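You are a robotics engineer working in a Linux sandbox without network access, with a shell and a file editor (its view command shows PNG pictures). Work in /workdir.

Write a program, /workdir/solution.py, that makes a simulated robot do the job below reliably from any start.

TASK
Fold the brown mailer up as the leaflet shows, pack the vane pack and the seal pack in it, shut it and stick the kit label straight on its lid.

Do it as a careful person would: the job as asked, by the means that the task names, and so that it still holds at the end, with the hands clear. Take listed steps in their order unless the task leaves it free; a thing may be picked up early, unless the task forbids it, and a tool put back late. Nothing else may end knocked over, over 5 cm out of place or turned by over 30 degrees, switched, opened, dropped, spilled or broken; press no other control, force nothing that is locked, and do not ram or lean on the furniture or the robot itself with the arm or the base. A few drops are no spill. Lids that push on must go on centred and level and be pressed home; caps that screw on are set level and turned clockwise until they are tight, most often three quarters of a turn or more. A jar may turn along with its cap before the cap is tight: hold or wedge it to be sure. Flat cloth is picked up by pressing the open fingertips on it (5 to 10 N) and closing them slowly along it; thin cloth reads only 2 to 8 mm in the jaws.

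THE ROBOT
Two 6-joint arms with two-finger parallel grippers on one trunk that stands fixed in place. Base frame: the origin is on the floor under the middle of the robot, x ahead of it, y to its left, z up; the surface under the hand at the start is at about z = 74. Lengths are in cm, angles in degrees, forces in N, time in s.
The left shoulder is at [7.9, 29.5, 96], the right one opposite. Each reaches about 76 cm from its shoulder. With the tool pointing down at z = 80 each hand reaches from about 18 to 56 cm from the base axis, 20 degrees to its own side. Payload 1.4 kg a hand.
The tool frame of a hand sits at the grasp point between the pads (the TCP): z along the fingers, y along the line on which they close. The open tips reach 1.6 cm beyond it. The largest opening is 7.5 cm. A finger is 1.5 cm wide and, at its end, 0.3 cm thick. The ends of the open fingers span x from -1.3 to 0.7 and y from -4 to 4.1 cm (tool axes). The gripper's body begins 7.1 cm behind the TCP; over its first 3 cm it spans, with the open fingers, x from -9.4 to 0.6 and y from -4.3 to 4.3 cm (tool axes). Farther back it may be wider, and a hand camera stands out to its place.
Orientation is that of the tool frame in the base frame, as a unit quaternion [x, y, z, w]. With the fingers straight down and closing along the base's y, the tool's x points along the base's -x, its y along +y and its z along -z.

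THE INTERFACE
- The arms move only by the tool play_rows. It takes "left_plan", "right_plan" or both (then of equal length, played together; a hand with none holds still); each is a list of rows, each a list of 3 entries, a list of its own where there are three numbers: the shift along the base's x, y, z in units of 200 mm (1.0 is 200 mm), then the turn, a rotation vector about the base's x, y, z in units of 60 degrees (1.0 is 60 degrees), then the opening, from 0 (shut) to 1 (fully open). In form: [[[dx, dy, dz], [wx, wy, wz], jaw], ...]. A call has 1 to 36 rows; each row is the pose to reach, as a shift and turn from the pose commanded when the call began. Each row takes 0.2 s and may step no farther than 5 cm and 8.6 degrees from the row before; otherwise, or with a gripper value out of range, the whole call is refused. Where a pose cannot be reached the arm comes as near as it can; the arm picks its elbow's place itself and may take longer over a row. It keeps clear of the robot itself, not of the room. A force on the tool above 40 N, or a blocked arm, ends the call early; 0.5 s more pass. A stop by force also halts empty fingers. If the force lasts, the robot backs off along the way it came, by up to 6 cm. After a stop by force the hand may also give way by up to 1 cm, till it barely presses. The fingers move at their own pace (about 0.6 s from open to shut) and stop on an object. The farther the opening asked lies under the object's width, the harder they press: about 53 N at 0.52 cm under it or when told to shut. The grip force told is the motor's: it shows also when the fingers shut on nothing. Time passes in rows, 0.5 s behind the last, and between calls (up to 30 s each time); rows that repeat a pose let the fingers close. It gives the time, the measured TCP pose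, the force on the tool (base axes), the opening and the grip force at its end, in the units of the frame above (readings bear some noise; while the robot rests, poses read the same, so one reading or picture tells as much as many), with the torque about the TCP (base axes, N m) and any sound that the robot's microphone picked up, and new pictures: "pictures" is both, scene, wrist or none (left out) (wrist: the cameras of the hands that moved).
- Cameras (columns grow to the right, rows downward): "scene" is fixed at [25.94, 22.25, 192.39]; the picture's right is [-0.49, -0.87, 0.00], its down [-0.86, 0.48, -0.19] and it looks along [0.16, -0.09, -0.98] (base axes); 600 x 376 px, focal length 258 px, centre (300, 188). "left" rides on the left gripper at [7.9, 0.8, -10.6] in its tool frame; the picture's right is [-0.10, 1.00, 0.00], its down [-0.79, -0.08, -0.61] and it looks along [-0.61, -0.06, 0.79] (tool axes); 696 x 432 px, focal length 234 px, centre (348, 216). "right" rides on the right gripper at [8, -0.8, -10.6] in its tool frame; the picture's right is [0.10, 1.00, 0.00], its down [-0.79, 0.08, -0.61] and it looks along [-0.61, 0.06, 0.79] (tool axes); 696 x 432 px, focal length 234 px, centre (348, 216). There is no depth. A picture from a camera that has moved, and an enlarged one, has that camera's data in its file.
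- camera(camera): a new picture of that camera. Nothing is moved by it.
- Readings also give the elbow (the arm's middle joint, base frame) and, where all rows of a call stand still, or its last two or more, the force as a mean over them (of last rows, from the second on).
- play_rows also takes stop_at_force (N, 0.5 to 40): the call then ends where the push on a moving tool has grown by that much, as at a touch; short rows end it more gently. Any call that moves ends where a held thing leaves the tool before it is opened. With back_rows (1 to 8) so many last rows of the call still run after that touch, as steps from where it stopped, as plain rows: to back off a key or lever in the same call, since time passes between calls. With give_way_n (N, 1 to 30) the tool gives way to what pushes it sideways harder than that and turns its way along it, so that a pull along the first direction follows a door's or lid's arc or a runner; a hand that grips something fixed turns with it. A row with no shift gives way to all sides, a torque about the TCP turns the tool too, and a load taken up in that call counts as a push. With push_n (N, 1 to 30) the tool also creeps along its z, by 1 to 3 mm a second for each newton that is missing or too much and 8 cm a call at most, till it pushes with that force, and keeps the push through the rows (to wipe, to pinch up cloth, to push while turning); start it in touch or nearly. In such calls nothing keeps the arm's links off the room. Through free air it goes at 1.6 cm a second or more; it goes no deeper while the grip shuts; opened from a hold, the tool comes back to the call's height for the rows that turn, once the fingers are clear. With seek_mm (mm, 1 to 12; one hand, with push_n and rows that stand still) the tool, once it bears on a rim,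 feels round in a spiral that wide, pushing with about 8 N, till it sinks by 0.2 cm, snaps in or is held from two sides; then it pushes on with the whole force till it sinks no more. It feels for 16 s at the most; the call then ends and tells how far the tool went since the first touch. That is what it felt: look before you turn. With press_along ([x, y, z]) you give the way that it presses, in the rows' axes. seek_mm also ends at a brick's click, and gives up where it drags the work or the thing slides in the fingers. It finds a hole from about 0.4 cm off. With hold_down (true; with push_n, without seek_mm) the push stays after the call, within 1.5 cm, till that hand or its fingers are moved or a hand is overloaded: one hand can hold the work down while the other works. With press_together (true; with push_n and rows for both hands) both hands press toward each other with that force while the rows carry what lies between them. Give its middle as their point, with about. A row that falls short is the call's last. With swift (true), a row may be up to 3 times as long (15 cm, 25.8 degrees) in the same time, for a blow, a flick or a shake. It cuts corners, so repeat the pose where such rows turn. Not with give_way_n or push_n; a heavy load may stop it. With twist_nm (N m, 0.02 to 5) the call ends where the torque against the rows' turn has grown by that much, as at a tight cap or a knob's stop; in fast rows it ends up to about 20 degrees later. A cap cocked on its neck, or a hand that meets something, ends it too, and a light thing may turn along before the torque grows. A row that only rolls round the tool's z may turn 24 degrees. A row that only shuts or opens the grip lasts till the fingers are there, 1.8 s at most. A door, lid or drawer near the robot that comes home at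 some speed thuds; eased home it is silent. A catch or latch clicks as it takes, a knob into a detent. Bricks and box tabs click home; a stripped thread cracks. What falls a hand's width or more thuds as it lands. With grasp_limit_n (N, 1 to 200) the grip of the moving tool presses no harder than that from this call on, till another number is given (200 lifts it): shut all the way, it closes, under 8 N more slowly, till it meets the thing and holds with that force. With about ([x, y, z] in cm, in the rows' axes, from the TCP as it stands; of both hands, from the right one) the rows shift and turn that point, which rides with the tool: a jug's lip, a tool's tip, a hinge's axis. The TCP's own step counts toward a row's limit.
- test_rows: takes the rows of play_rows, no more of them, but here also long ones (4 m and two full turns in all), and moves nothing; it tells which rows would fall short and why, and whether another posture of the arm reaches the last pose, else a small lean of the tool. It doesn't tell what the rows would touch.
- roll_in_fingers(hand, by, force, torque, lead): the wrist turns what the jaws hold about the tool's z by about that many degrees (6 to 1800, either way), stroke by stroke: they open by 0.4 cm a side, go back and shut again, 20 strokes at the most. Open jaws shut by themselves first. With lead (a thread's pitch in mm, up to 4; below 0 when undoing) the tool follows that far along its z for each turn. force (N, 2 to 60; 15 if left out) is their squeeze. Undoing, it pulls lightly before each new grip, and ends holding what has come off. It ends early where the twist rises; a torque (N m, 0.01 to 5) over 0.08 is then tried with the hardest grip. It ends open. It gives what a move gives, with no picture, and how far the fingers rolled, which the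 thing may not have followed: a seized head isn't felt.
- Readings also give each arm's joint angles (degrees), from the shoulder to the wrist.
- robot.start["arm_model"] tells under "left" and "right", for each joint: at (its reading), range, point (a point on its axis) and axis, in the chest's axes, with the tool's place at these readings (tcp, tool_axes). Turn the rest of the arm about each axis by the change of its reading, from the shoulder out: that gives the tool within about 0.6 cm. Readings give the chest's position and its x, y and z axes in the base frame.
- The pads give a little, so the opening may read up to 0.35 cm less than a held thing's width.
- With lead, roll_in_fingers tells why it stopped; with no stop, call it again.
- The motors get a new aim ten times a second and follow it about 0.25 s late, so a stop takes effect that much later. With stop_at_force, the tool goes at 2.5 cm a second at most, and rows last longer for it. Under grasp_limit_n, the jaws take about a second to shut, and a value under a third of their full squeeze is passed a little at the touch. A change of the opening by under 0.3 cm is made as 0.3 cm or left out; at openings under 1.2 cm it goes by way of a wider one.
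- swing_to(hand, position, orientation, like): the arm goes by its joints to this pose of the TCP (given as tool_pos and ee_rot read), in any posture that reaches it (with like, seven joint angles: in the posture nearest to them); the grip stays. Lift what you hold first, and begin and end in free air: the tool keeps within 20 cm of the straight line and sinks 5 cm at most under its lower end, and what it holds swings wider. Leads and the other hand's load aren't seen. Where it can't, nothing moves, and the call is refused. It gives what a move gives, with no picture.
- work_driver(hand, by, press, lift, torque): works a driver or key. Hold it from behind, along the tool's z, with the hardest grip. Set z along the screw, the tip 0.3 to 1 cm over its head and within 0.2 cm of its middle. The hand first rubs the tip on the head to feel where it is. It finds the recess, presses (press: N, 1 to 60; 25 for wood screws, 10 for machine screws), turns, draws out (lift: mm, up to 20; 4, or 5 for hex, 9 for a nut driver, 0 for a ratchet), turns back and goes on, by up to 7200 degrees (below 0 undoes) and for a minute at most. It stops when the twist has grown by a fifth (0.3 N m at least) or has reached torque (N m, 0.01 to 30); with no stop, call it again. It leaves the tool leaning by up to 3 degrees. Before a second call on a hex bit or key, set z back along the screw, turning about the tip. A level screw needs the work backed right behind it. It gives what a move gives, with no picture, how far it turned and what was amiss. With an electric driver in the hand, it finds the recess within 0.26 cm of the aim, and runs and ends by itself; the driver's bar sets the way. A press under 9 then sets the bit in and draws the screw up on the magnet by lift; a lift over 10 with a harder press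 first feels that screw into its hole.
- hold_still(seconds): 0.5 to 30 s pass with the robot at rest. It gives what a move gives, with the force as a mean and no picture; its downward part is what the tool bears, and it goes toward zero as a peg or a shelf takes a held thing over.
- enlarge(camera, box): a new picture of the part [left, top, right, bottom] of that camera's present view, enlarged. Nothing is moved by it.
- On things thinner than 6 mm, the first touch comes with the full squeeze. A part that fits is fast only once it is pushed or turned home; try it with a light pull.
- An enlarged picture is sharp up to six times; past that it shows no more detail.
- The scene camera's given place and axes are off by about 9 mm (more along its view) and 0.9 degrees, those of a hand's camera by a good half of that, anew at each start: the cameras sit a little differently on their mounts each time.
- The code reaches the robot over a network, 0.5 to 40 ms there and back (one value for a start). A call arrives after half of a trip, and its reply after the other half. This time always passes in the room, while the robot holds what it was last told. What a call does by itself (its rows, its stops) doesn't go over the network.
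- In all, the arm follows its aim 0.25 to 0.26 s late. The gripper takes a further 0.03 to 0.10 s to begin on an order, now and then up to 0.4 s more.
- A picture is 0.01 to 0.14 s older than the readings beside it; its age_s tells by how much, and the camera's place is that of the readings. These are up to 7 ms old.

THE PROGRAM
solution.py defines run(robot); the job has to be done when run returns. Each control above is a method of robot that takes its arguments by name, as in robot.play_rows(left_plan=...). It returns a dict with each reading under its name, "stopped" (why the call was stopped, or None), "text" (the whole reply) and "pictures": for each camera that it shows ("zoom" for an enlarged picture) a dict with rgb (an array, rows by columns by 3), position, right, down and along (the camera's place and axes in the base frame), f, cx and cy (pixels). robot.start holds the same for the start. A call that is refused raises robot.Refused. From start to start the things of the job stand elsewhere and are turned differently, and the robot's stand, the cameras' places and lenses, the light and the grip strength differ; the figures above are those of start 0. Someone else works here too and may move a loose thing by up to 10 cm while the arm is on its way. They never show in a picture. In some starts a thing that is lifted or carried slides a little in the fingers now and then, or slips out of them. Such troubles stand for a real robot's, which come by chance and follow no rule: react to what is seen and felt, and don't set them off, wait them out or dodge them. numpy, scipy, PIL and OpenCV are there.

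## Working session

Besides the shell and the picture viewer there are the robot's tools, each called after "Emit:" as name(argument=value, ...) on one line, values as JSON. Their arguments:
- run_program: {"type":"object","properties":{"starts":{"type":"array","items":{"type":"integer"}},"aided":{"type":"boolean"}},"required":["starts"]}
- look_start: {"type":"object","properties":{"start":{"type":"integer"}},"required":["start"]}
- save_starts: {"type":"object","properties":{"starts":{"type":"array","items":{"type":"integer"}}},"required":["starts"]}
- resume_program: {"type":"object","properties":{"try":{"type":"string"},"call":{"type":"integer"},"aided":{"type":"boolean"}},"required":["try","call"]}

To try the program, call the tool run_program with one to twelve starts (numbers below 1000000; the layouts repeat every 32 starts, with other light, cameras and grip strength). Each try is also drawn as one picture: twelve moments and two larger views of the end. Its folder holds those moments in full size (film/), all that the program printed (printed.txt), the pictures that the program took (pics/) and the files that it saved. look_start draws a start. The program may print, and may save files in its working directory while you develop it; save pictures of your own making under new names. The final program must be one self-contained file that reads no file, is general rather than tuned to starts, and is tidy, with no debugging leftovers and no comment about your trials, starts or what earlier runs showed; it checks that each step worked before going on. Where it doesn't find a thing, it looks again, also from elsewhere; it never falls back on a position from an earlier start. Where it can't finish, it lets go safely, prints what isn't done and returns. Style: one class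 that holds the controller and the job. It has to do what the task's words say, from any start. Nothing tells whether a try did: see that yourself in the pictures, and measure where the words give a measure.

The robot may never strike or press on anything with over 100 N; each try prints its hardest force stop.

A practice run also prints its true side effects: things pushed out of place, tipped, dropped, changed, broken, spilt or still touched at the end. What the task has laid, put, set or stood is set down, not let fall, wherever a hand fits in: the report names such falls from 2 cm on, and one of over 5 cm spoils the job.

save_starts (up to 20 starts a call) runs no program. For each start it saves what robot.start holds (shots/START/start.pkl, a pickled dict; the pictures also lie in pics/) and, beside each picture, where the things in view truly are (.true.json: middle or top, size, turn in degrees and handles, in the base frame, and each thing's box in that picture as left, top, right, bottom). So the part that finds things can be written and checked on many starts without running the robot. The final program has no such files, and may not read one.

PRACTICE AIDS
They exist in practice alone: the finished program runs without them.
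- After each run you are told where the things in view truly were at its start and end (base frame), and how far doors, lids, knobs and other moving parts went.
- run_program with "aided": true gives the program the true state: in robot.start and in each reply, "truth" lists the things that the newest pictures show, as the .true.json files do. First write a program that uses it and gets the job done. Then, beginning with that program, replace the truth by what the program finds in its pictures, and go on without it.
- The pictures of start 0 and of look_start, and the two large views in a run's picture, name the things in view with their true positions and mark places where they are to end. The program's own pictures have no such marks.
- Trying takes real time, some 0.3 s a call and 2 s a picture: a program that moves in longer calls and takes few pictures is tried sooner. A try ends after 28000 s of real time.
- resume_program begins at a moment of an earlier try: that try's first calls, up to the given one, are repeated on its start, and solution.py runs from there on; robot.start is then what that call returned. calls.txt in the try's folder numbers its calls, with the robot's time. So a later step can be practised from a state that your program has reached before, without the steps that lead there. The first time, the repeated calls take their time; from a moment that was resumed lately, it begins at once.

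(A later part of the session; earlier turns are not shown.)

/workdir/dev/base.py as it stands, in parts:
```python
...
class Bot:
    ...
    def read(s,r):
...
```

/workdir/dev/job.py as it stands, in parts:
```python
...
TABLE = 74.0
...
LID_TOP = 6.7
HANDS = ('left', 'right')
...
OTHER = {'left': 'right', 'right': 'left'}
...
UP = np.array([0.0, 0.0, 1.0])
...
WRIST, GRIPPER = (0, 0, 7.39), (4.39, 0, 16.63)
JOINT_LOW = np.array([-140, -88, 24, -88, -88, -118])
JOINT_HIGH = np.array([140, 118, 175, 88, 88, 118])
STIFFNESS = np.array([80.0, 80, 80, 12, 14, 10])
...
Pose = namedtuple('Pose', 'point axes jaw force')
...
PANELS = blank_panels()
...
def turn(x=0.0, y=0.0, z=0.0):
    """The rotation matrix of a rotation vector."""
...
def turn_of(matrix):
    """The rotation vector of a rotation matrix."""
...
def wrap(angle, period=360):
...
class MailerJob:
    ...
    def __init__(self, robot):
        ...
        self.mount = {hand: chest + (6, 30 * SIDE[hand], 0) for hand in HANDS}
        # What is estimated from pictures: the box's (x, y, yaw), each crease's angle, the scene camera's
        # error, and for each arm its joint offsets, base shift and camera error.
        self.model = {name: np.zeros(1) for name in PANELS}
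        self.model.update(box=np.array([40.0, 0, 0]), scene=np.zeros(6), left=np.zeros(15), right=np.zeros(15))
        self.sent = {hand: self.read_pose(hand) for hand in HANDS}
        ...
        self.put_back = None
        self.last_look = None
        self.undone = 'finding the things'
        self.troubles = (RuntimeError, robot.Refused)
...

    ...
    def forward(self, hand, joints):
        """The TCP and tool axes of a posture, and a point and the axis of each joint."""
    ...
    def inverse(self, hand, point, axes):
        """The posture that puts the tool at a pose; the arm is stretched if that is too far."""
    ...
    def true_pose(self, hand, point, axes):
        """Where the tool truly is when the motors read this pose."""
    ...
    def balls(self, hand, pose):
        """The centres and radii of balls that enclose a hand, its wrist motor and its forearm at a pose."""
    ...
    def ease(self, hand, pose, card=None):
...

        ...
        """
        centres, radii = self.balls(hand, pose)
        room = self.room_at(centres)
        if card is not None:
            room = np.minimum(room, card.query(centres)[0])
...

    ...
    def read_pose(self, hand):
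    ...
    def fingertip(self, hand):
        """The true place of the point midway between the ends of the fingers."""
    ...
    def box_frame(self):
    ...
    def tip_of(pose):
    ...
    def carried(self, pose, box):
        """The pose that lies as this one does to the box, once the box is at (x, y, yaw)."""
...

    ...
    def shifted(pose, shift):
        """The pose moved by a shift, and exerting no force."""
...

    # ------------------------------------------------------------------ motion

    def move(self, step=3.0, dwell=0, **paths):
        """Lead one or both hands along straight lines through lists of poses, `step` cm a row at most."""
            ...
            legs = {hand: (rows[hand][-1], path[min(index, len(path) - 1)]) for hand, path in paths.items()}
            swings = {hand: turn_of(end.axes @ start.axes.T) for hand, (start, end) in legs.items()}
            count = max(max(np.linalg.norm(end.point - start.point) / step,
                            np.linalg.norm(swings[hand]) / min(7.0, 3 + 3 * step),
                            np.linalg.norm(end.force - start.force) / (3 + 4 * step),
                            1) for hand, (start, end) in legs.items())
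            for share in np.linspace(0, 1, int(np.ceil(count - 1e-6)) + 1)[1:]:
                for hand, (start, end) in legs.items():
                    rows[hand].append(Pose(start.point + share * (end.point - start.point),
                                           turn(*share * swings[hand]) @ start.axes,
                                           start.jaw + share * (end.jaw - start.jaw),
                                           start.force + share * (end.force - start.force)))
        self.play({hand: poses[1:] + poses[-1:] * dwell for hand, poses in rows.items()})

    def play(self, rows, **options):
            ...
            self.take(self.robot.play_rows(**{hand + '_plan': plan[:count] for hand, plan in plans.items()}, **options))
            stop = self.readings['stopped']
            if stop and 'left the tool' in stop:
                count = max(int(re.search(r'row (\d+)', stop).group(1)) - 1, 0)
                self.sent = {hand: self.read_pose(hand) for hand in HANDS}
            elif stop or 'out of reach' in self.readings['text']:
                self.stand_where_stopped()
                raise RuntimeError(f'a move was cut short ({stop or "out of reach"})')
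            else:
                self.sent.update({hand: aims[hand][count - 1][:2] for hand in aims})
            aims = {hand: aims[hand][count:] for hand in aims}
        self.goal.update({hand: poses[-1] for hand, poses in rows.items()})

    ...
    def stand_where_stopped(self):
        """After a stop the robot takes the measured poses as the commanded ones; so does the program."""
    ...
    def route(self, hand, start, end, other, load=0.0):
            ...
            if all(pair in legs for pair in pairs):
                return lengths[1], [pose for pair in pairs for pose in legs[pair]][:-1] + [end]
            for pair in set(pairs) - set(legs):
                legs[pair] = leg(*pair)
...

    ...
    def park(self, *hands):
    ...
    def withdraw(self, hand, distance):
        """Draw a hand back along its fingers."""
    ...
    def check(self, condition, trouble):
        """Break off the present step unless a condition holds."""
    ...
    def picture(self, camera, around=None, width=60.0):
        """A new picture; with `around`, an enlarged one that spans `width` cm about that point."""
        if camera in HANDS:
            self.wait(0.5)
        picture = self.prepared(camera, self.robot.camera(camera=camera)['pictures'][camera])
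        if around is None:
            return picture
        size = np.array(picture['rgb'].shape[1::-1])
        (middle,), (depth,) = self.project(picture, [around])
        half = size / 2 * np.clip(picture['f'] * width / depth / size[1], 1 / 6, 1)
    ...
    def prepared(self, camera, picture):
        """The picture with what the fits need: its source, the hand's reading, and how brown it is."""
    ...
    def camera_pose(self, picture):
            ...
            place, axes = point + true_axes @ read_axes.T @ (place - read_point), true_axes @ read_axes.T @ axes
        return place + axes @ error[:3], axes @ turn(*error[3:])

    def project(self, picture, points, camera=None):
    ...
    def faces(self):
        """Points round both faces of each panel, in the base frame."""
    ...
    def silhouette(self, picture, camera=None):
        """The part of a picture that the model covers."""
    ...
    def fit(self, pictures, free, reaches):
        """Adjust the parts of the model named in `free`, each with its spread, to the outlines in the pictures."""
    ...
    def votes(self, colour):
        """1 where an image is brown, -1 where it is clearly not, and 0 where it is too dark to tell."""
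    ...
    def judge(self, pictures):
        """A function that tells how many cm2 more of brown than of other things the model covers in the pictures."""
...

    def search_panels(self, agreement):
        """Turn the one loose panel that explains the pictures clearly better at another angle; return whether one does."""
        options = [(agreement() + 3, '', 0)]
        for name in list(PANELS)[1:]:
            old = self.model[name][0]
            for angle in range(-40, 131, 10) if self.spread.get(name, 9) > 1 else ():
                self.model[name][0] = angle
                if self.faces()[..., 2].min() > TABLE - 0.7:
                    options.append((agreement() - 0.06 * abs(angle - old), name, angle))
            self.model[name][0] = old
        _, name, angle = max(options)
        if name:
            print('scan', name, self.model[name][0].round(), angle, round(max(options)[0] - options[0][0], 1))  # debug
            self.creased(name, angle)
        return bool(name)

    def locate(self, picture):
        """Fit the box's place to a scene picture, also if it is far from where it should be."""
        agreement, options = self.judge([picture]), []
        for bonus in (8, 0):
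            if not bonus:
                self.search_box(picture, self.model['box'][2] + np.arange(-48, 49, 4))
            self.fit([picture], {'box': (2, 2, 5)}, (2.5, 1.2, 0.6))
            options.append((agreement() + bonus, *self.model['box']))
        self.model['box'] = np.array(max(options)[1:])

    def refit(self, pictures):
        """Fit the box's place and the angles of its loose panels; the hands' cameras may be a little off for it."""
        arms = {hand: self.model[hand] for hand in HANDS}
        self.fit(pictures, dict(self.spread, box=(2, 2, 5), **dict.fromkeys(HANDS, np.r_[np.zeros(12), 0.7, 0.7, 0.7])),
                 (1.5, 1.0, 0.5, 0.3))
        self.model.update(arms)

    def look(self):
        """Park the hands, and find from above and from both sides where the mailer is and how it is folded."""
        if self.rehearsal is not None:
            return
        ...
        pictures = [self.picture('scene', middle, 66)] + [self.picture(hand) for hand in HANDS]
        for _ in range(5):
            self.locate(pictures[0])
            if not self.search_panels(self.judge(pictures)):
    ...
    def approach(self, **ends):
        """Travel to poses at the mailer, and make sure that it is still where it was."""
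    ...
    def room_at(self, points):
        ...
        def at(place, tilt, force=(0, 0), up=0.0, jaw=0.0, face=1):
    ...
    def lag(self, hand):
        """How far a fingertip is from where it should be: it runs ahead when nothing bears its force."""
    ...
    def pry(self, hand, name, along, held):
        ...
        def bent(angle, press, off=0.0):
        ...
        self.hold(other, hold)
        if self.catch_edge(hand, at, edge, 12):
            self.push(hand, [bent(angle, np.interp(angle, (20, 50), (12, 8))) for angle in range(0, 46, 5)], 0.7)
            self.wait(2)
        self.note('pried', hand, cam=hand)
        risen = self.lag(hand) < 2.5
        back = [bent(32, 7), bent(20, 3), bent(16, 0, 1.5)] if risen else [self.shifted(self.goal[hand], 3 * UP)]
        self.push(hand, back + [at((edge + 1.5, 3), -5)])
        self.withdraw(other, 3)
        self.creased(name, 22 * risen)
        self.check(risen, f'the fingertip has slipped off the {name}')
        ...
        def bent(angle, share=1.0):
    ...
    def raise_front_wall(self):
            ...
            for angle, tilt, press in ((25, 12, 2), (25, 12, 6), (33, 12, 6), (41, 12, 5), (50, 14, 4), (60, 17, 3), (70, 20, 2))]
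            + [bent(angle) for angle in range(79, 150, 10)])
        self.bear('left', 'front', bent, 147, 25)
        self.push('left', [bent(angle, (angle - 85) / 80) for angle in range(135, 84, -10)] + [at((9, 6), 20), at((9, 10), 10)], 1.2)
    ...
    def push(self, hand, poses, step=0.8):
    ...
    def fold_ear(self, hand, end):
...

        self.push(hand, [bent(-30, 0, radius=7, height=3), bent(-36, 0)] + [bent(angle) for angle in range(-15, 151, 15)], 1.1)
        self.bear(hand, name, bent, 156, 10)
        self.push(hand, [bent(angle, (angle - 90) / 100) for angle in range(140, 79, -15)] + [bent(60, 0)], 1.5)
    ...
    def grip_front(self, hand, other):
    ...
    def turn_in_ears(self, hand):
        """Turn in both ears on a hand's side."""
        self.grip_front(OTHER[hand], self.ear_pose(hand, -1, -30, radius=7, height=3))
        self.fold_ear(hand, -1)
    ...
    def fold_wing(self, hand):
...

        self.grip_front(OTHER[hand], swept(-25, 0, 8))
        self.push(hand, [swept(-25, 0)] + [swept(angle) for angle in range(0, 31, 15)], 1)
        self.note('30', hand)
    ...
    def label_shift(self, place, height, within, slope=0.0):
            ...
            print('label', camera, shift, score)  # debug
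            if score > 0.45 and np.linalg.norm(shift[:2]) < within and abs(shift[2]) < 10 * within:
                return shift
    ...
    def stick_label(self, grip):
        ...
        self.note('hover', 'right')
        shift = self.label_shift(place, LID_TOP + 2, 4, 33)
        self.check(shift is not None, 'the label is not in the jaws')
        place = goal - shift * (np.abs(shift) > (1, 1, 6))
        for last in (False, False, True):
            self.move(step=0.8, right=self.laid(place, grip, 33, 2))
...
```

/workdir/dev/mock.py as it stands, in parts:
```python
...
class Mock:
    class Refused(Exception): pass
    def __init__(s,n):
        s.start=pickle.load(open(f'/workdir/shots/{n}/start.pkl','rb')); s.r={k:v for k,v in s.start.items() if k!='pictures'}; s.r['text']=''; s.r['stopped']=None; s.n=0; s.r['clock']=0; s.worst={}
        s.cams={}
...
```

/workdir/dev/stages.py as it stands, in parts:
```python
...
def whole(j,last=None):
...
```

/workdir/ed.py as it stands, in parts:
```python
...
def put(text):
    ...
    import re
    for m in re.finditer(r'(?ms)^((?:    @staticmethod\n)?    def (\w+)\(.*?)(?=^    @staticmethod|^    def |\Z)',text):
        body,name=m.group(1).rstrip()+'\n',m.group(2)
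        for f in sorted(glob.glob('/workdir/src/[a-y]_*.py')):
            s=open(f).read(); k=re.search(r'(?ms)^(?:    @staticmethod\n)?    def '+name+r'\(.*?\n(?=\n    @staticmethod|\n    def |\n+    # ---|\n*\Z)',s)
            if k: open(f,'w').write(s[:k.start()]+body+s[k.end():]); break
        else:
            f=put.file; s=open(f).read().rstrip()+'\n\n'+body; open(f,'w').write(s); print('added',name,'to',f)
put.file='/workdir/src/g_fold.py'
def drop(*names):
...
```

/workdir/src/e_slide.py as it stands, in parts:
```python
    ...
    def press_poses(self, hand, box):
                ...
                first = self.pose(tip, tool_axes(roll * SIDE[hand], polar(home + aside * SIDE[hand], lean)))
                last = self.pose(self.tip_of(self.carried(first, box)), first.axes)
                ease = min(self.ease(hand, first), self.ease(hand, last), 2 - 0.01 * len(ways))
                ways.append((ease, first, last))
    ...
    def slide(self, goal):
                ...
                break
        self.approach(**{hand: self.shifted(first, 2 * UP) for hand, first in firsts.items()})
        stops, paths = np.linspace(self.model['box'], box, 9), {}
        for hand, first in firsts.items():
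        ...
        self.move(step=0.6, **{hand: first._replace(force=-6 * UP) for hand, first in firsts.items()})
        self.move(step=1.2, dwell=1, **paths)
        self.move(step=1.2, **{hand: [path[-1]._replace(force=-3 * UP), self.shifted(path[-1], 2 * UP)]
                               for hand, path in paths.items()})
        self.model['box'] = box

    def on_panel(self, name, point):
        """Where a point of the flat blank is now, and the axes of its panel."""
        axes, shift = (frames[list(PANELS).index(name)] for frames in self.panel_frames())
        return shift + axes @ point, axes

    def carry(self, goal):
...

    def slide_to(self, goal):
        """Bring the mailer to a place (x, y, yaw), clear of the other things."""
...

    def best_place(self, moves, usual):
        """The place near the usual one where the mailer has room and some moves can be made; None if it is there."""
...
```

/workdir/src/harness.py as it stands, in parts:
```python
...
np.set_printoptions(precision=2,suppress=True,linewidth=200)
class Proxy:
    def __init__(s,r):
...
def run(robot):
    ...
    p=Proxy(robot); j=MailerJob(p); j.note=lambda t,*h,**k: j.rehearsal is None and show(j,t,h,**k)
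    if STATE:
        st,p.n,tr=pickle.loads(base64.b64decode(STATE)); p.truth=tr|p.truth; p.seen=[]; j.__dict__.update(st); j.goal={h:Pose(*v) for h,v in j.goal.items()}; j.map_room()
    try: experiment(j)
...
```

```bash
cd /workdir && cp -r src /tmp/src_098 && cat > /tmp/e.py <<'EOF'
from ed import *
rep("""JOINT_LOW = np.array([-140, -88, 24, -88, -88, -118])
JOINT_HIGH = np.array([140, 118, 175, 88, 88, 118])""","""JOINT_LOW = np.array([-140, -86, 24, -86, -86, -116])
JOINT_HIGH = np.array([140, 116, 173, 86, 86, 116])""")
rep("""        # What is estimated from pictures: the box's (x, y, yaw), each crease's angle, the scene camera's
        # error, and for each arm its joint offsets, base shift and camera error.
        self.model = {name: np.zeros(1) for name in PANELS}
""","""        # What is estimated from pictures: the box's (x, y, yaw), each crease's angle, the scene camera's
        # error, and for each arm its joint offsets, base shift and camera error, and that camera's tilt when parked.
        self.model = {name: np.zeros(1) for name in PANELS} | {hand + ' parked': np.zeros(3) for hand in HANDS}
""")
rep("        self.last_look = None\n        self.undone","        self.overview = self.last_look = None\n        self.adrift = False\n        self.undone")
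rep("""        centres, radii = self.balls(hand, pose)
        room = self.room_at(centres)
""","""        centres, radii = self.balls(hand, pose)
        room = np.minimum(self.room_at(centres), self.room_at(centres + np.clip(pose.force * (0.4, 0.4, 0), -2, 2)))
""")
rep("""                for hand, (start, end) in legs.items():
                    rows[hand].append(Pose(start.point + share * (end.point - start.point),
                                           turn(*share * swings[hand]) @ start.axes,
                                           start.jaw + share * (end.jaw - start.jaw),
                                           start.force + share * (end.force - start.force)))
""","""                for hand, leg in legs.items():
                    rows[hand].append(self.between(*leg, share))
""")
rep("""            swings = {hand: turn_of(end.axes @ start.axes.T) for hand, (start, end) in legs.items()}
            count = max(max(np.linalg.norm(end.point - start.point) / step,
                            np.linalg.norm(swings[hand]) / min(7.0, 3 + 3 * step),
                            np.linalg.norm(end.force - start.force) / (3 + 4 * step),
                            1) for hand, (start, end) in legs.items())
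""","""            count = max(max(np.linalg.norm(end.point - start.point) / step,
                            np.linalg.norm(turn_of(end.axes @ start.axes.T)) / min(7.0, 3 + 3 * step),
                            np.linalg.norm(end.force - start.force) / (3 + 4 * step),
                            1) for start, end in legs.values())
""")
rep("""    # ------------------------------------------------------------------ motion
""","""    @staticmethod
    def between(start, end, share):
        \"\"\"The pose that lies a share of the way from one pose to another.\"\"\"
        point, _, jaw, force = (first + share * (last - first) for first, last in zip(start, end))
        return Pose(point, turn(*share * turn_of(end.axes @ start.axes.T)) @ start.axes, jaw, force)

    # ------------------------------------------------------------------ motion
""")
rep("""                return lengths[1], [pose for pair in pairs for pose in legs[pair]][:-1] + [end]
""","""                path = [start] + [pose for pair in pairs for pose in legs[pair]][:-1]
                return lengths[1], path[1:] + [self.between(path[-1], end, share) for share in (0.55, 0.85, 1)]
""")
rep("""            stop = self.readings['stopped']
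            if stop and 'left the tool' in stop:
                count = max(int(re.search(r'row (\\d+)', stop).group(1)) - 1, 0)
                self.sent = {hand: self.read_pose(hand) for hand in HANDS}
            elif stop or 'out of reach' in self.readings['text']:
                self.stand_where_stopped()
                raise RuntimeError(f'a move was cut short ({stop or "out of reach"})')
            else:
                self.sent.update({hand: aims[hand][count - 1][:2] for hand in aims})
""","""            stop, short = self.readings['stopped'], re.search(r'out of reach.*?row (\\d+)', self.readings['text'])
            self.sent.update({hand: aims[hand][int(short[1]) - 1 if short else count - 1][:2] for hand in aims})
            if stop:
                self.sent = {hand: self.read_pose(hand) for hand in HANDS}
            self.adrift |= bool(stop or short)
            if stop and 'left the tool' in stop:
                count = max(int(re.search(r'row (\\d+)', stop)[1]) - 1, 0)
            elif stop or short:
                self.goal = {hand: Pose(*self.true_pose(hand, *self.read_pose(hand)), self.goal[hand].jaw, np.zeros(3))
                             for hand in HANDS}
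                raise RuntimeError('a move has been ' + ('stopped' if stop else 'out of reach'))
""")
drop('stand_where_stopped','slide_to','best_place')
rep("""        picture = self.prepared(camera, self.robot.camera(camera=camera)['pictures'][camera])
        if around is None:
            return picture
""","""        if around is None:
            return self.prepared(camera, self.robot.camera(camera=camera)['pictures'][camera])
        picture = self.overview = self.overview or self.picture('scene')
""")
rep('''"""A new picture; with `around`, an enlarged one that spans `width` cm about that point."""''','''"""A new picture; with `around`, an enlarged one of the scene that spans `width` cm about that point."""''')
rep("""        return place + axes @ error[:3], axes @ turn(*error[3:])
""","""        return place + axes @ error[:3], axes @ turn(*error[3:] + self.model.get(picture.get('tilt'), 0))
""")
put('''
    def search_panels(self, agreement):
        """Turn the loose panel that explains the pictures clearly better at another angle; return whether one does."""
        options = [(agreement() + 4, '', 0)]
        for name in (name for name, spread in self.spread.items() if spread > 1):
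            old = self.angle(name)
            for angle in (angle for angle in range(-50, 131, 10) if abs(angle - old) > 7):
                self.model[name][0] = angle
                if self.faces()[..., 2].min() > TABLE - 0.7:
                    options.append((agreement() - 0.06 * abs(angle - old), name, angle))
            self.model[name][0] = old
        _, name, angle = max(options)
        if name:
            print('scan', name, self.angle(name).round(), angle, round(max(options)[0] - options[0][0], 1))  # debug
            self.creased(name, angle)
        return bool(name)

    def look(self):
        """Park the hands, and find from above and from both sides where the mailer is and how it is folded."""
        if self.rehearsal is not None:
            return
        self.park()
        middle = self.box_frame()[0]
        pictures = [self.picture('scene', middle, 66)]
        pictures += [dict(self.picture(hand), tilt=hand + ' parked') for hand in HANDS]
        print('drift', self.adrift, *[np.r_[self.inverse(h, *self.read_pose(h)) - self.aim[h], 9, self.read_pose(h)[0] - self.forward(h, self.aim[h])[0]] for h in HANDS])  # debug
        self.adrift = False
        free = {'box': (2, 2, 5), 'left parked': 0.4, 'right parked': 0.4}
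        for _ in range(5):
            self.locate(pictures[0])
            self.fit(pictures, self.spread | free, (1.5, 1.0, 0.5, 0.3))
            if not self.search_panels(self.judge(pictures)):
                break
        self.last_look = middle, (self.votes(pictures[0]['colour']) > 0) | self.silhouette(pictures[0])
        self.pictures = pictures  # debug
''')
drop('refit')
rep("""                last = self.pose(self.tip_of(self.carried(first, box)), first.axes)
""","""                shift = self.tip_of(self.carried(first, box)) - tip
                last = self.pose(tip + shift, first.axes, force=6 * shift / (np.linalg.norm(shift) + 0.1))
""")
rep("""        self.approach(**{hand: self.shifted(first, 2 * UP) for hand, first in firsts.items()})
""","""        self.check(ease > -1, 'the mailer is out of reach')
        self.approach(**{hand: self.shifted(first, 2 * UP) for hand, first in firsts.items()})
""")
rep("""        self.move(step=1.2, dwell=1, **paths)
        self.move(step=1.2, **{hand: [path[-1]._replace(force=-3 * UP), self.shifted(path[-1], 2 * UP)]
""","""        self.move(step=1.2, dwell=1, **paths)
        for _ in range(3):
            lacks = {hand: (self.tip_of(path[-1]) - self.fingertip(hand)) * (1, 1, 0) for hand, path in paths.items()}
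            print('lacks', *[v[:2] for v in lacks.values()])  # debug
            if max(map(np.linalg.norm, lacks.values())) < 0.5:
                break
            self.move(step=0.6, dwell=1, **{hand: self.goal[hand]._replace(point=self.goal[hand].point + lack.clip(-1, 1))
                                            for hand, lack in lacks.items()})
        self.move(step=1.2, **{hand: [path[-1]._replace(force=-3 * UP), self.shifted(path[-1], 2 * UP)]
""")
put.file='/workdir/src/e_slide.py'
put('''
    def rater(self, moves, usual):
        """A function that tells with what ease some moves can be made at a place; it gives up below `least`."""
        here, self.model['box'] = self.model['box'], usual
        poses = [(hand, self.carried(pose, (0, 0, 0))) for hand, pose in self.rehearse(moves)]
        self.model['box'] = here

        def ease_at(box, least=-9):
            ease, spin = self.card_room(box) - 0.5, turn(z=box[2])
            for index, (hand, pose) in enumerate(poses):
                if ease <= least:
                    poses.insert(0, poses.pop(max(index - 1, 0)))
                    break
                placed = Pose(spin @ pose.point + (*box[:2], 0), spin @ pose.axes, pose.jaw, spin @ pose.force)
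                ease = min(ease, self.ease(hand, placed))
            return ease
        return ease_at

    def arrange(self, moves, usual):
        """Slide the mailer to a place near the usual one where it has room and some moves can be made."""
        usual = np.array(usual, float)
        ease_at = self.rater(moves, usual)
        goal = self.model['box']
        best = ease_at(goal) if abs(wrap(goal[2] - usual[2])) < 22 else -9
        print('here', goal, round(best, 1))  # debug
        if best > 1:
            return
        shifts = np.stack(np.meshgrid(range(-8, 9, 2), range(-10, 25, 2), range(-18, 19, 6)), -1).reshape(-1, 3)
        for place in usual + shifts[np.linalg.norm(shifts * (1, 0.8, 0.4), axis=1).argsort()]:
            ease = ease_at(place, best + 0.3)
            if ease > best + 0.3:
                goal, best = place, ease
            if best > 2:
                break
        print('place', goal, round(best, 1))  # debug
        for count in range(9):
            miss = np.linalg.norm(np.r_[goal[:2] - self.model['box'][:2], 0.35 * wrap(goal[2] - self.model['box'][2])])
            if miss < 1 + 0.8 * count and ease_at(self.model['box']) > min(1, best - 0.5) - 0.1 * count:
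                return
            if self.angle('back') < 12 or self.angle('lid') > 80:
                self.slide(self.next_stop(goal))
            else:
                self.carry(goal)
            self.look()
        raise RuntimeError('the mailer does not follow the fingers')
''')
rep("""        if self.catch_edge(hand, at, edge, 12):
            self.push(hand, [bent(angle, np.interp(angle, (20, 50), (12, 8))) for angle in range(0, 46, 5)], 0.7)
            self.wait(2)
        self.note('pried', hand, cam=hand)
        risen = self.lag(hand) < 2.5
        back = [bent(32, 7), bent(20, 3), bent(16, 0, 1.5)] if risen else [self.shifted(self.goal[hand], 3 * UP)]
        self.push(hand, back + [at((edge + 1.5, 3), -5)])
        self.withdraw(other, 3)
""","""        for _ in range(3):
            if self.catch_edge(hand, at, edge, 12):
                self.push(hand, [bent(angle, np.interp(angle, (20, 50), (12, 8))) for angle in range(0, 46, 5)], 0.7)
                self.wait(2)
            self.note('pried', hand)
            risen = self.lag(hand) < 2.5
            if risen:
                self.push(hand, [bent(32, 7), bent(20, 3), bent(16, 0, 1.5), at((edge + 1.5, 3), -5)])
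                break
            self.push(hand, [self.shifted(self.goal[hand], 3 * UP), at((edge + 1.5, 4), -5), at((edge + 1, 2), -5)], 1.5)
        self.withdraw(other, 3)
""")
rep("""        self.push(hand, [bent(-30, 0, radius=7, height=3), bent(-36, 0)] + [bent(angle) for angle in range(-15, 151, 15)], 1.1)
""","""        start = min(self.angle(name), -16)
        self.push(hand, [bent(start - 18, 0, radius=7, height=3), bent(start - 20, 0)]
                  + [bent(angle) for angle in np.linspace(start, 150, 12)], 1.1)
""")
rep("self.ear_pose(hand, -1, -30, radius=7, height=3))","self.ear_pose(hand, -1, min(self.angle(hand + ' front ear'), -16) - 18, 0, 7, 3))")
rep("""        for _ in range(5):
            self.push(hand, [at((24.5, 4), -5)""","""        self.creased(hand + ' top', 0)
        for _ in range(5):
            self.push(hand, [at((24.5, 4), -5)""")
rep("""        self.grip_front(OTHER[hand], swept(-25, 0, 8))
""","""        self.creased(hand + ' wing', self.angle(hand + ' wing'))
        self.grip_front(OTHER[hand], swept(-25, 0, 8))
""")
rep("""        shift = self.label_shift(place, LID_TOP + 2, 4, 33)
        self.check(shift is not None, 'the label is not in the jaws')
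        place = goal - shift * (np.abs(shift) > (1, 1, 6))
""","""        shift = self.label_shift(place, LID_TOP + 2, 4, 33)
        place = goal if shift is None else goal - shift * (np.abs(shift) > (1.5, 1.5, 12))
""")
rep("if score > 0.45 and np.linalg.norm(shift[:2]) < within","if score > 0.33 and np.linalg.norm(shift[:2]) < within")
rep("""            + [bent(angle) for angle in range(79, 150, 10)])
""","""            )
        for angle in range(79, 150, 10):  # debug
            self.push('left', [bent(angle)])  # debug
            self.note(f'front {angle}', 'left', 'right')
""")
EOF
PYTHONPATH=. python /tmp/e.py; python mk.py && python lint.py | head -3
python - <<'EOF'
s=open('/workdir/src/harness.py').read()
s=s.replace("""    if STATE:
        st,p.n,tr=pickle.loads(base64.b64decode(STATE));""","""    if STATE:
        st,p.n,tr=pickle.loads(base64.b64decode(STATE)); st['model']=j.model|st['model']; st.pop('troubles',0);""")
s=s.replace("class Proxy:","class Refused(Exception): pass\nsys.modules['__main__'].__dict__.setdefault('Refused',Refused)\nclass Proxy:")
open('/workdir/src/harness.py','w').write(s)
EOF
cat > dev/x25.py <<'EOF'
def experiment(j):
    for n in ('left top','left inner'): j.model[n][0]=0; j.spread.pop(n,0)
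    j.tries=0
    f=j.raise_front_wall
    def once():
        f()
        if j.rehearsal is None: j.look(); raise Stop
    j.raise_front_wall=once
    whole(j,'front')
EOF
python mk.py x25 98:3 look12; python dev/mock.py q 1 2>&1 | grep -v "^packed\|^lacks\|^label" | cut -c1-100 | paste -sd'|' | cut -c1-2500
```

```text
added rater to /workdir/src/e_slide.py
undefined attrs set()
undefined names set()
unused {'adrift'} set()
== putting the seal pack aside 0s cpu 0 box [ 45.  14. -56.]|== putting the vane pack aside 17s cpu 1 box [ 45.  14. -56.]|here [ 45.1  13.5 -56. ] -9|place [37.  8.  6.] 2.1|== raising the back wall 153s cpu 9 box [37.  8.  6.]|here [37.  8.  6.] -9|place [  41.   14. -102.] 2.4|== raising the front wall 76s cpu 8 box [  41.   14. -102.]|here [  41.   14. -102.] -6.9|place [ 43.  14. -84.] 2.1|== turning in the left ears 80s cpu 5 box [ 43.  14. -84.]|here [ 43.  14. -84.] 2.1|== locking the left side 55s cpu 1 box [ 43.  14. -84.]|here [ 43.  14. -84.] -0.8|place [ 43.  22. -90.] 2.4|Trouble with turning in the right ears: the mailer does not follow the fingers.|here [ 43.  16. -90.] -0.7|place [ 43.  22. -90.] 2.4|Trouble with turning in the right ears: the mailer does not follow the fingers.|here [ 43.  16. -90.] -0.7|place [ 43.  22. -90.] 2.4|Trouble with turning in the right ears: the mailer does not follow the fingers.|here [ 43.  16. -90.] -0.7|place [ 43.  22. -90.] 2.4|Trouble with turning in the right ears: the mailer does not follow the fingers.|Not done: turning in the right ears, and all after it (it has not worked in several tries).|start 1 clock 1087 calls 446Traceback (most recent call last):
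  File "/workdir/mk.py", line 10, in <module>
    f,=glob.glob(f'runs/{int(r):03d}_start{k or "*"}/ck_{sys.argv[3]}.pkl'); b=open(f,'rb').read(); st=base64.b64encode(b).decode(); print('resume',f.split('/')[1],'call',pickle.loads(b)[1])
                                                                                                                                                                           ~~~~~~~~~~~~^^^
AttributeError: Can't get attribute 'Refused' on <module '__main__' from '/workdir/mk.py'>
```

```bash
cd /workdir && wc -l src/*.py && cat mk.py && cat src/harness.py && cat src/a_head.py
```

```text
   163 src/a_head.py
   303 src/b_motion.py
   305 src/c_vision.py
   116 src/d_things.py
   189 src/e_slide.py
   102 src/f_packs.py
   344 src/g_fold.py
   107 src/h_shut.py
    69 src/harness.py
   140 src/i_label.py
    70 src/j_job.py
     4 src/z_run.py
  1912 total
import sys,glob,base64,pickle,re
s=''.join(open(f).read() for f in sorted(glob.glob('src/[a-y]_*.py')))
open('dev/job.py','w').write(s)
if len(sys.argv)==1:
    s=''.join(l for l in s.splitlines(True) if not l.lstrip().startswith('self.note(') and not l.rstrip().endswith('# debug'))+open('src/z_run.py').read()
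else:
    st=''
    if len(sys.argv)>2:
        r,_,k=sys.argv[2].partition(':')
        f,=glob.glob(f'runs/{int(r):03d}_start{k or "*"}/ck_{sys.argv[3]}.pkl'); b=open(f,'rb').read(); st=base64.b64encode(b).decode(); print('resume',f.split('/')[1],'call',pickle.loads(b)[1])
    s+=open('src/harness.py').read()+open('dev/stages.py').read()+f'STATE={st!r}\n'+open('dev/'+sys.argv[1]+'.py').read()
compile(s,'s','exec'); open('solution.py','w').write(s)

# ---- development harness
import sys,pickle,base64,traceback,time
from PIL import Image
np.set_printoptions(precision=2,suppress=True,linewidth=200)
class Refused(Exception): pass
sys.modules['__main__'].__dict__.setdefault('Refused',Refused)
class Proxy:
    def __init__(s,r):
        s._r=r; s.start=r.start; s.Refused=r.Refused; s.n=0; s.truth={}; s.log=[]; s.note(r.start)
    def note(s,r):
        for l in r['text'].split('\n'):
            if not l.startswith(('clock','left_','right_','chest','left joints allow','right joints allow','taken','truth','stops so far')) and 'it has an f' not in l and l.strip(): print('   >>',l[:300])
        if r.get('truth'):
            s.seen=[t['name'].replace('brown mailer ','') for t in r['truth']]
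            s.truth.update(zip(s.seen,r['truth']))
    def __getattr__(s,k):
        f=getattr(s._r,k)
        def g(**a):
            r=f(**a); s.n+=1; s.note(r); return r
        return g
TN={'front':'front wall','back':'back wall','lid':'lid','flap':'tuck flap'}
for _s in HANDS:
    TN.update({_s+' front ear':_s+' front ear',_s+' back ear':_s+' back ear',_s+' wing':_s+' lid wing',_s+' outer':_s+' outer wall',_s+' top':_s+' wall top',_s+' inner':_s+' inner wall'})
def short(n): return n if ' ' not in n else ''.join(w[0] for w in n.split())
def angles(j,names=None):
    r=j.robot
    if not r.truth: return ''
    t=r.truth['brown mailer']
    return ' '.join(f"{short(n)}={r.truth[TN[n]]['now']:.0f}"+('' if TN[n] in r.seen else '?') for n in (names or TN) if TN[n] in r.truth and (names or abs(r.truth[TN[n]]['now'])>1 and not(j.spread.get(n,9)<.5 and abs(r.truth[TN[n]]['now']-90)<7)))+f" box {t['centre'][:2]} {t['yaw']} tilt {t['tilt']}"
def show(j,tag='',hands=(),cam='scene',names=None):
    if cam: j.robot.camera(camera=cam)
    print(f"{j.readings['clock']:.0f} #{j.robot.n} {tag}",angles(j,names),*[f"{h[0]} {j.in_box(j.fingertip(h))} want {j.in_box(j.goal[h].point+1.6*j.goal[h].axes[:,2])} F {np.array(j.readings[h+'_contact_force'])@j.box_frame()[1]} w {j.opening(h)}" for h in hands])
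def overlay(j,pic,name):
    o=pic['rgb'].copy()
    for c in j.faces()[1::2]:
        rim=np.concatenate([np.linspace(a,b,8) for a,b in zip(c,np.roll(c,-1,0))]); u,d=j.project(pic,rim)
        if (d>1).sum()>1: cv2.polylines(o,[np.round((u[d>1]-.5)*8).astype(np.int32)],True,(255,0,0),1,cv2.LINE_AA,3)
    Image.fromarray(o).save(name)
def checkpoint(j,name):
    j.readings=j.robot.hold_still(seconds=0.5)
    st={k:v for k,v in j.__dict__.items() if k not in('robot','readings','edges','room','surface','troubles','overview') and not callable(v)}
    for k in('goal',): st[k]={h:tuple(p) for h,p in st[k].items()}
    pickle.dump((st,j.robot.n,j.robot.truth),open(f'ck_{name}.pkl','wb')); print(f'CHECKPOINT {name} call {j.robot.n} clock {j.readings["clock"]}')
def run(robot):
    sys.stdout=open('out.txt','w',buffering=1); t0=time.time()
    p=Proxy(robot); j=MailerJob(p); j.note=lambda t,*h,**k: j.rehearsal is None and show(j,t,h,**k)
    if STATE:
        st,p.n,tr=pickle.loads(base64.b64decode(STATE)); st['model']=j.model|st['model']; st.pop('troubles',0); p.truth=tr|p.truth; p.seen=[]; j.__dict__.update(st); j.goal={h:Pose(*v) for h,v in j.goal.items()}; j.map_room()
    try: experiment(j)
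    except Exception: e=sys.exc_info(); print('EXC',repr(e[1])[:200],[(f.name,f.lineno) for f in traceback.extract_tb(e[2])][1:])
    print('real',round(time.time()-t0),'cpu',round(time.process_time()))
def draw_balls(j,name,pic,hands=HANDS):
    o=cv2.resize(pic['rgb'],None,fx=1.5,fy=1.5,interpolation=cv2.INTER_CUBIC)
    for h in hands:
        c,r=j.balls(h,Pose(*j.true_pose(h,*j.read_pose(h)),j.opening(h)/7.5,None)); u,d=j.project(pic,c)
        for a,b,e in zip(u,d,r):
            if b>3: cv2.circle(o,(int(a[0]*1.5),int(a[1]*1.5)),int(1.5*e*pic['f']/b),(255,0,0),1,cv2.LINE_AA)
    Image.fromarray(o).save(name)
def view_pose(j,hand,eye,target):
    eye,target=(j.box_frame()[0]+j.box_frame()[1]@v for v in(eye,target))
    al=(target-eye)/np.linalg.norm(target-eye); s=SIDE[hand]
    C=np.column_stack([(-.1*s,1,0),(-.79,-.08*s,-.61),(-.61,-.06*s,.79)]); u,_,v=np.linalg.svd(C); C=u@v
    r=np.cross(al,UP+(1e-3,0,0)); r/=np.linalg.norm(r); card=KDTree(j.card_points()); o=[]
    for a in range(0,360,15):
        R=turn(*a*al)@np.column_stack([r,np.cross(al,r),al])@C.T
        p=Pose(eye-R@(7.9,.8*s,-10.6),R,1.0,np.zeros(3)); c,rr=j.balls(hand,p)
        o.append((min(j.ease(hand,p,card),(c[:,2]-rr).min()-TABLE,j.gap((c,rr),j.balls(OTHER[hand],j.goal[OTHER[hand]]))-4,5)-.002*abs(wrap(a)),a,p))
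    e,a,p=max(o,key=lambda t:t[0]); print('view ease',round(e,1),'spin',a); return p
"""Fold a roll-end mailer, pack two packs in it, shut it and label it, with two soft arms.

Lengths are in cm, angles in degrees and forces in N. Box axes: x along the front wall, y from the
front wall toward the lid, z up, with the origin on the table under the middle of the bottom.
"""
import re
from collections import namedtuple
from contextlib import suppress
from copy import deepcopy
from functools import partial
from itertools import product

import cv2
import numpy as np
from scipy.ndimage import distance_transform_edt, map_coordinates, minimum_filter
from scipy.sparse.csgraph import dijkstra
from scipy.spatial import KDTree
from scipy.spatial.transform import Rotation

TABLE = 74.0
CARD = 0.3
LID_TOP = 6.7
HANDS = ('left', 'right')
SIDE = {'left': 1, 'right': -1}
OTHER = {'left': 'right', 'right': 'left'}
DOWN = np.diag([-1.0, 1.0, -1.0])
UP = np.array([0.0, 0.0, 1.0])

PACKS = {'seal pack': (7.0, 5.2, 1.7), 'vane pack': (5.8, 4.6, 1.8)}
LABEL = (10.0, 7.6, 7.5)
FEEDER = (12.0, 11.8, 7.5)
ROOM_CORNER, ROOM_SIZE = np.array([0, -70, TABLE]), (90, 145, 40)

# The arm: links from the shoulder outward, joint limits, stiffness (N m / rad) and the lag by friction.
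SHOULDER, UPPER_ARM, FOREARM = (2.0, 0, 0), (0, 0, 26.4), (-6.0, 0, 24.5)
WRIST, GRIPPER = (0, 0, 7.39), (4.39, 0, 16.63)
JOINT_LOW = np.array([-140, -86, 24, -86, -86, -116])
JOINT_HIGH = np.array([140, 116, 173, 86, 86, 116])
STIFFNESS = np.array([80.0, 80, 80, 12, 14, 10])
FRICTION = np.array([0.15, 0.33, 0.2, 0.28, 0.19, 0.21])
USUAL_POSTURE = np.array([0.0, 30, 100, 50, 0, 0])
LONGEST_LEAD = 10.5
JAW_SPAN = 7.5
FINGER_END = 1.6

# Balls (x, y, z, radius; tool axes) that enclose a finger and the rest of a hand.
FINGER_BALLS = np.array([(0, 0, 0.8, 0.8), (-1.2, 0, -2, 1.7), (-3, 0, -5, 2.7)])
HAND_BALLS = np.array([(-2.5, 0, -10, 4.3), (-6.5, 0, -10, 4.3), (8, 0, -10.6, 2.5), (3.5, 0, -12, 2),
                       (-4.4, 0, -16.6, 5)])

# A place for a hand: TCP, tool axes, opening (0 to 1) and the force that the fingertip exerts.
Pose = namedtuple('Pose', 'point axes jaw force')

# A panel of the flat blank: the panel it hangs on, a point of its crease, the direction from the
# crease to its free edge, and its outline.
Panel = namedtuple('Panel', 'parent crease outward outline')


def blank_panels():
    """The panels of the mailer, each after the one that it hangs on."""
    def both(half):
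        return half + [(-x, y) for x, y in half[::-1]]

    panels = {
        'bottom': Panel(None, None, None, both([(9.8, -6.15), (9.8, 6.15)])),
        'front': Panel('bottom', (0, -6.15), (0, -1),
                       both([(0.4, -11.6), (1.1, -12.65), (9.5, -12.65), (9.5, -6.15)])),
        'back': Panel('bottom', (0, 6.15), (0, 1), both([(9.5, 6.15), (9.5, 12.65)])),
        'lid': Panel('back', (0, 12.65), (0, 1), both([(8.7, 12.65), (8.7, 24.6)])),
        'flap': Panel('lid', (0, 24.6), (0, 1), both([(8.2, 24.6), (8.2, 28.2), (7.55, 29.75), (6.0, 30.4)])),
    }
    ear = [(9.5, 6.4), (14.85, 6.4), (15.25, 6.85), (15.25, 10.85), (12.7, 12.2), (9.5, 12.4)]
    wing = [(8.7, 12.85), (9.9, 13.25), (11.4, 14.05), (12.8, 15.6), (14.25, 17.85), (14.25, 21.9), (8.7, 23.9)]
    for side, sign in SIDE.items():
        for name, parent, outline in (
                ('front ear', 'front', [(x, -y) for x, y in ear]),
                ('back ear', 'back', ear),
                ('wing', 'lid', wing),
                ('outer', 'bottom', [(9.8, -6.27), (16.32, -6.27), (16.32, 6.27), (9.8, 6.27)]),
                ('top', side + ' outer', [(16.32, -5.87), (17, -5.87), (17, 5.87), (16.32, 5.87)]),
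                ('inner', side + ' top', [(17, -5.85), (23.3, -5.55), (23.3, 5.55), (17, 5.85)])):
            outline = [(-sign * x, y) for x, y in outline]
            panels[f'{side} {name}'] = Panel(parent, (outline[0][0], 0), (-sign, 0), outline)
    return panels


PANELS = blank_panels()

# Points round the lower and the upper face of each panel, equally many for each.
RIMS = np.array([[np.concatenate([np.linspace((*a, z), (*b, z), 6) for a, b in zip(corners, corners[1:] + corners[:1])])
                  for corners in ((panel.outline + panel.outline[-1:] * 4)[:8] for panel in PANELS.values())]
                 for z in (0, CARD)])

# Where a fingertip can take the card along (right half): near a panel's corner the table rubs least.
FLAT_SPOTS = [(7, -3.5), (7, 3.5), (7.8, 10.7), (7, 14.5), (12.4, 9), (14, -4), (14, 4), (7.8, -10.7), (12.4, -9)]

# The mailer's usual places (x, y, yaw) for the work on its back, on its front and sides, and on its flap.
BACK_PLACE, FRONT_PLACE, FLAP_PLACE = (37, 0, 0), (41, 0, -90), (43, 5, -90)

# How the hand stands while it swings a front or a back ear: at the ear's angles, its roll, its lean outward and to the back.
EAR_POSES = {-1: ((0, 90, 150), (0, 0, 0), (50, 52, 54), (0, -3, 0)),
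             1: ((-20, 60, 100, 150), (-10, -10, -10, 0), (54, 52, 45, 30), (-12, -25, -35, -45))}


def turn(x=0.0, y=0.0, z=0.0):
    """The rotation matrix of a rotation vector."""
    return cv2.Rodrigues(np.radians([x, y, z], dtype=float))[0]


def turn_of(matrix):
    """The rotation vector of a rotation matrix."""
    return np.degrees(Rotation.from_matrix(matrix).as_rotvec())


def wrap(angle, period=360):
    return (angle + period / 2) % period - period / 2


def heading(vector):
    return np.degrees(np.arctan2(vector[1], vector[0]))


def polar(angle, length=1.0):
    return length * np.array([np.cos(np.radians(angle)), np.sin(np.radians(angle))])


def tool_axes(roll=0.0, lean=(0, 0)):
    """Fingers down and rolled about the vertical, then the hand's body leant toward (x, y)."""
    return turn(-lean[1], lean[0]) @ turn(z=roll) @ DOWN


class MailerJob:
    """The controller of the two arms, the vision, and the steps of the job."""

    def __init__(self, robot):
        self.robot = robot
        self.readings = robot.start
        chest = np.array(robot.start['chest position'], float)
        self.mount = {hand: chest + (6, 30 * SIDE[hand], 0) for hand in HANDS}
        # What is estimated from pictures: the box's (x, y, yaw), each crease's angle, the scene camera's
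        # error, and for each arm its joint offsets, base shift and camera error, and that camera's tilt when parked.
        self.model = {name: np.zeros(1) for name in PANELS} | {hand + ' parked': np.zeros(3) for hand in HANDS}
        self.model.update(box=np.array([40.0, 0, 0]), scene=np.zeros(6), left=np.zeros(15), right=np.zeros(15))
        self.sent = {hand: self.read_pose(hand) for hand in HANDS}
        self.goal = {hand: Pose(*self.sent[hand], self.opening(hand) / JAW_SPAN, np.zeros(3)) for hand in HANDS}
        self.slack = {hand: np.zeros(6) for hand in HANDS}
        self.sag = {hand: np.zeros(6) for hand in HANDS}
        self.aim = {hand: self.inverse(hand, *self.sent[hand]) for hand in HANDS}
        self.edges = self.edge_samples()
        self.surface = self.surface_samples()
        self.spread = {}
        self.things = {}
        self.backdrop = np.zeros(ROOM_SIZE[:2], bool)
        self.rehearsal = None
        self.clicks = 0
        self.put_back = None
        self.overview = self.last_look = None
        self.adrift = False
        self.undone = 'finding the things'
        self.troubles = (RuntimeError, robot.Refused)
        self.table_tint = 1.0
        self.map_room()
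```

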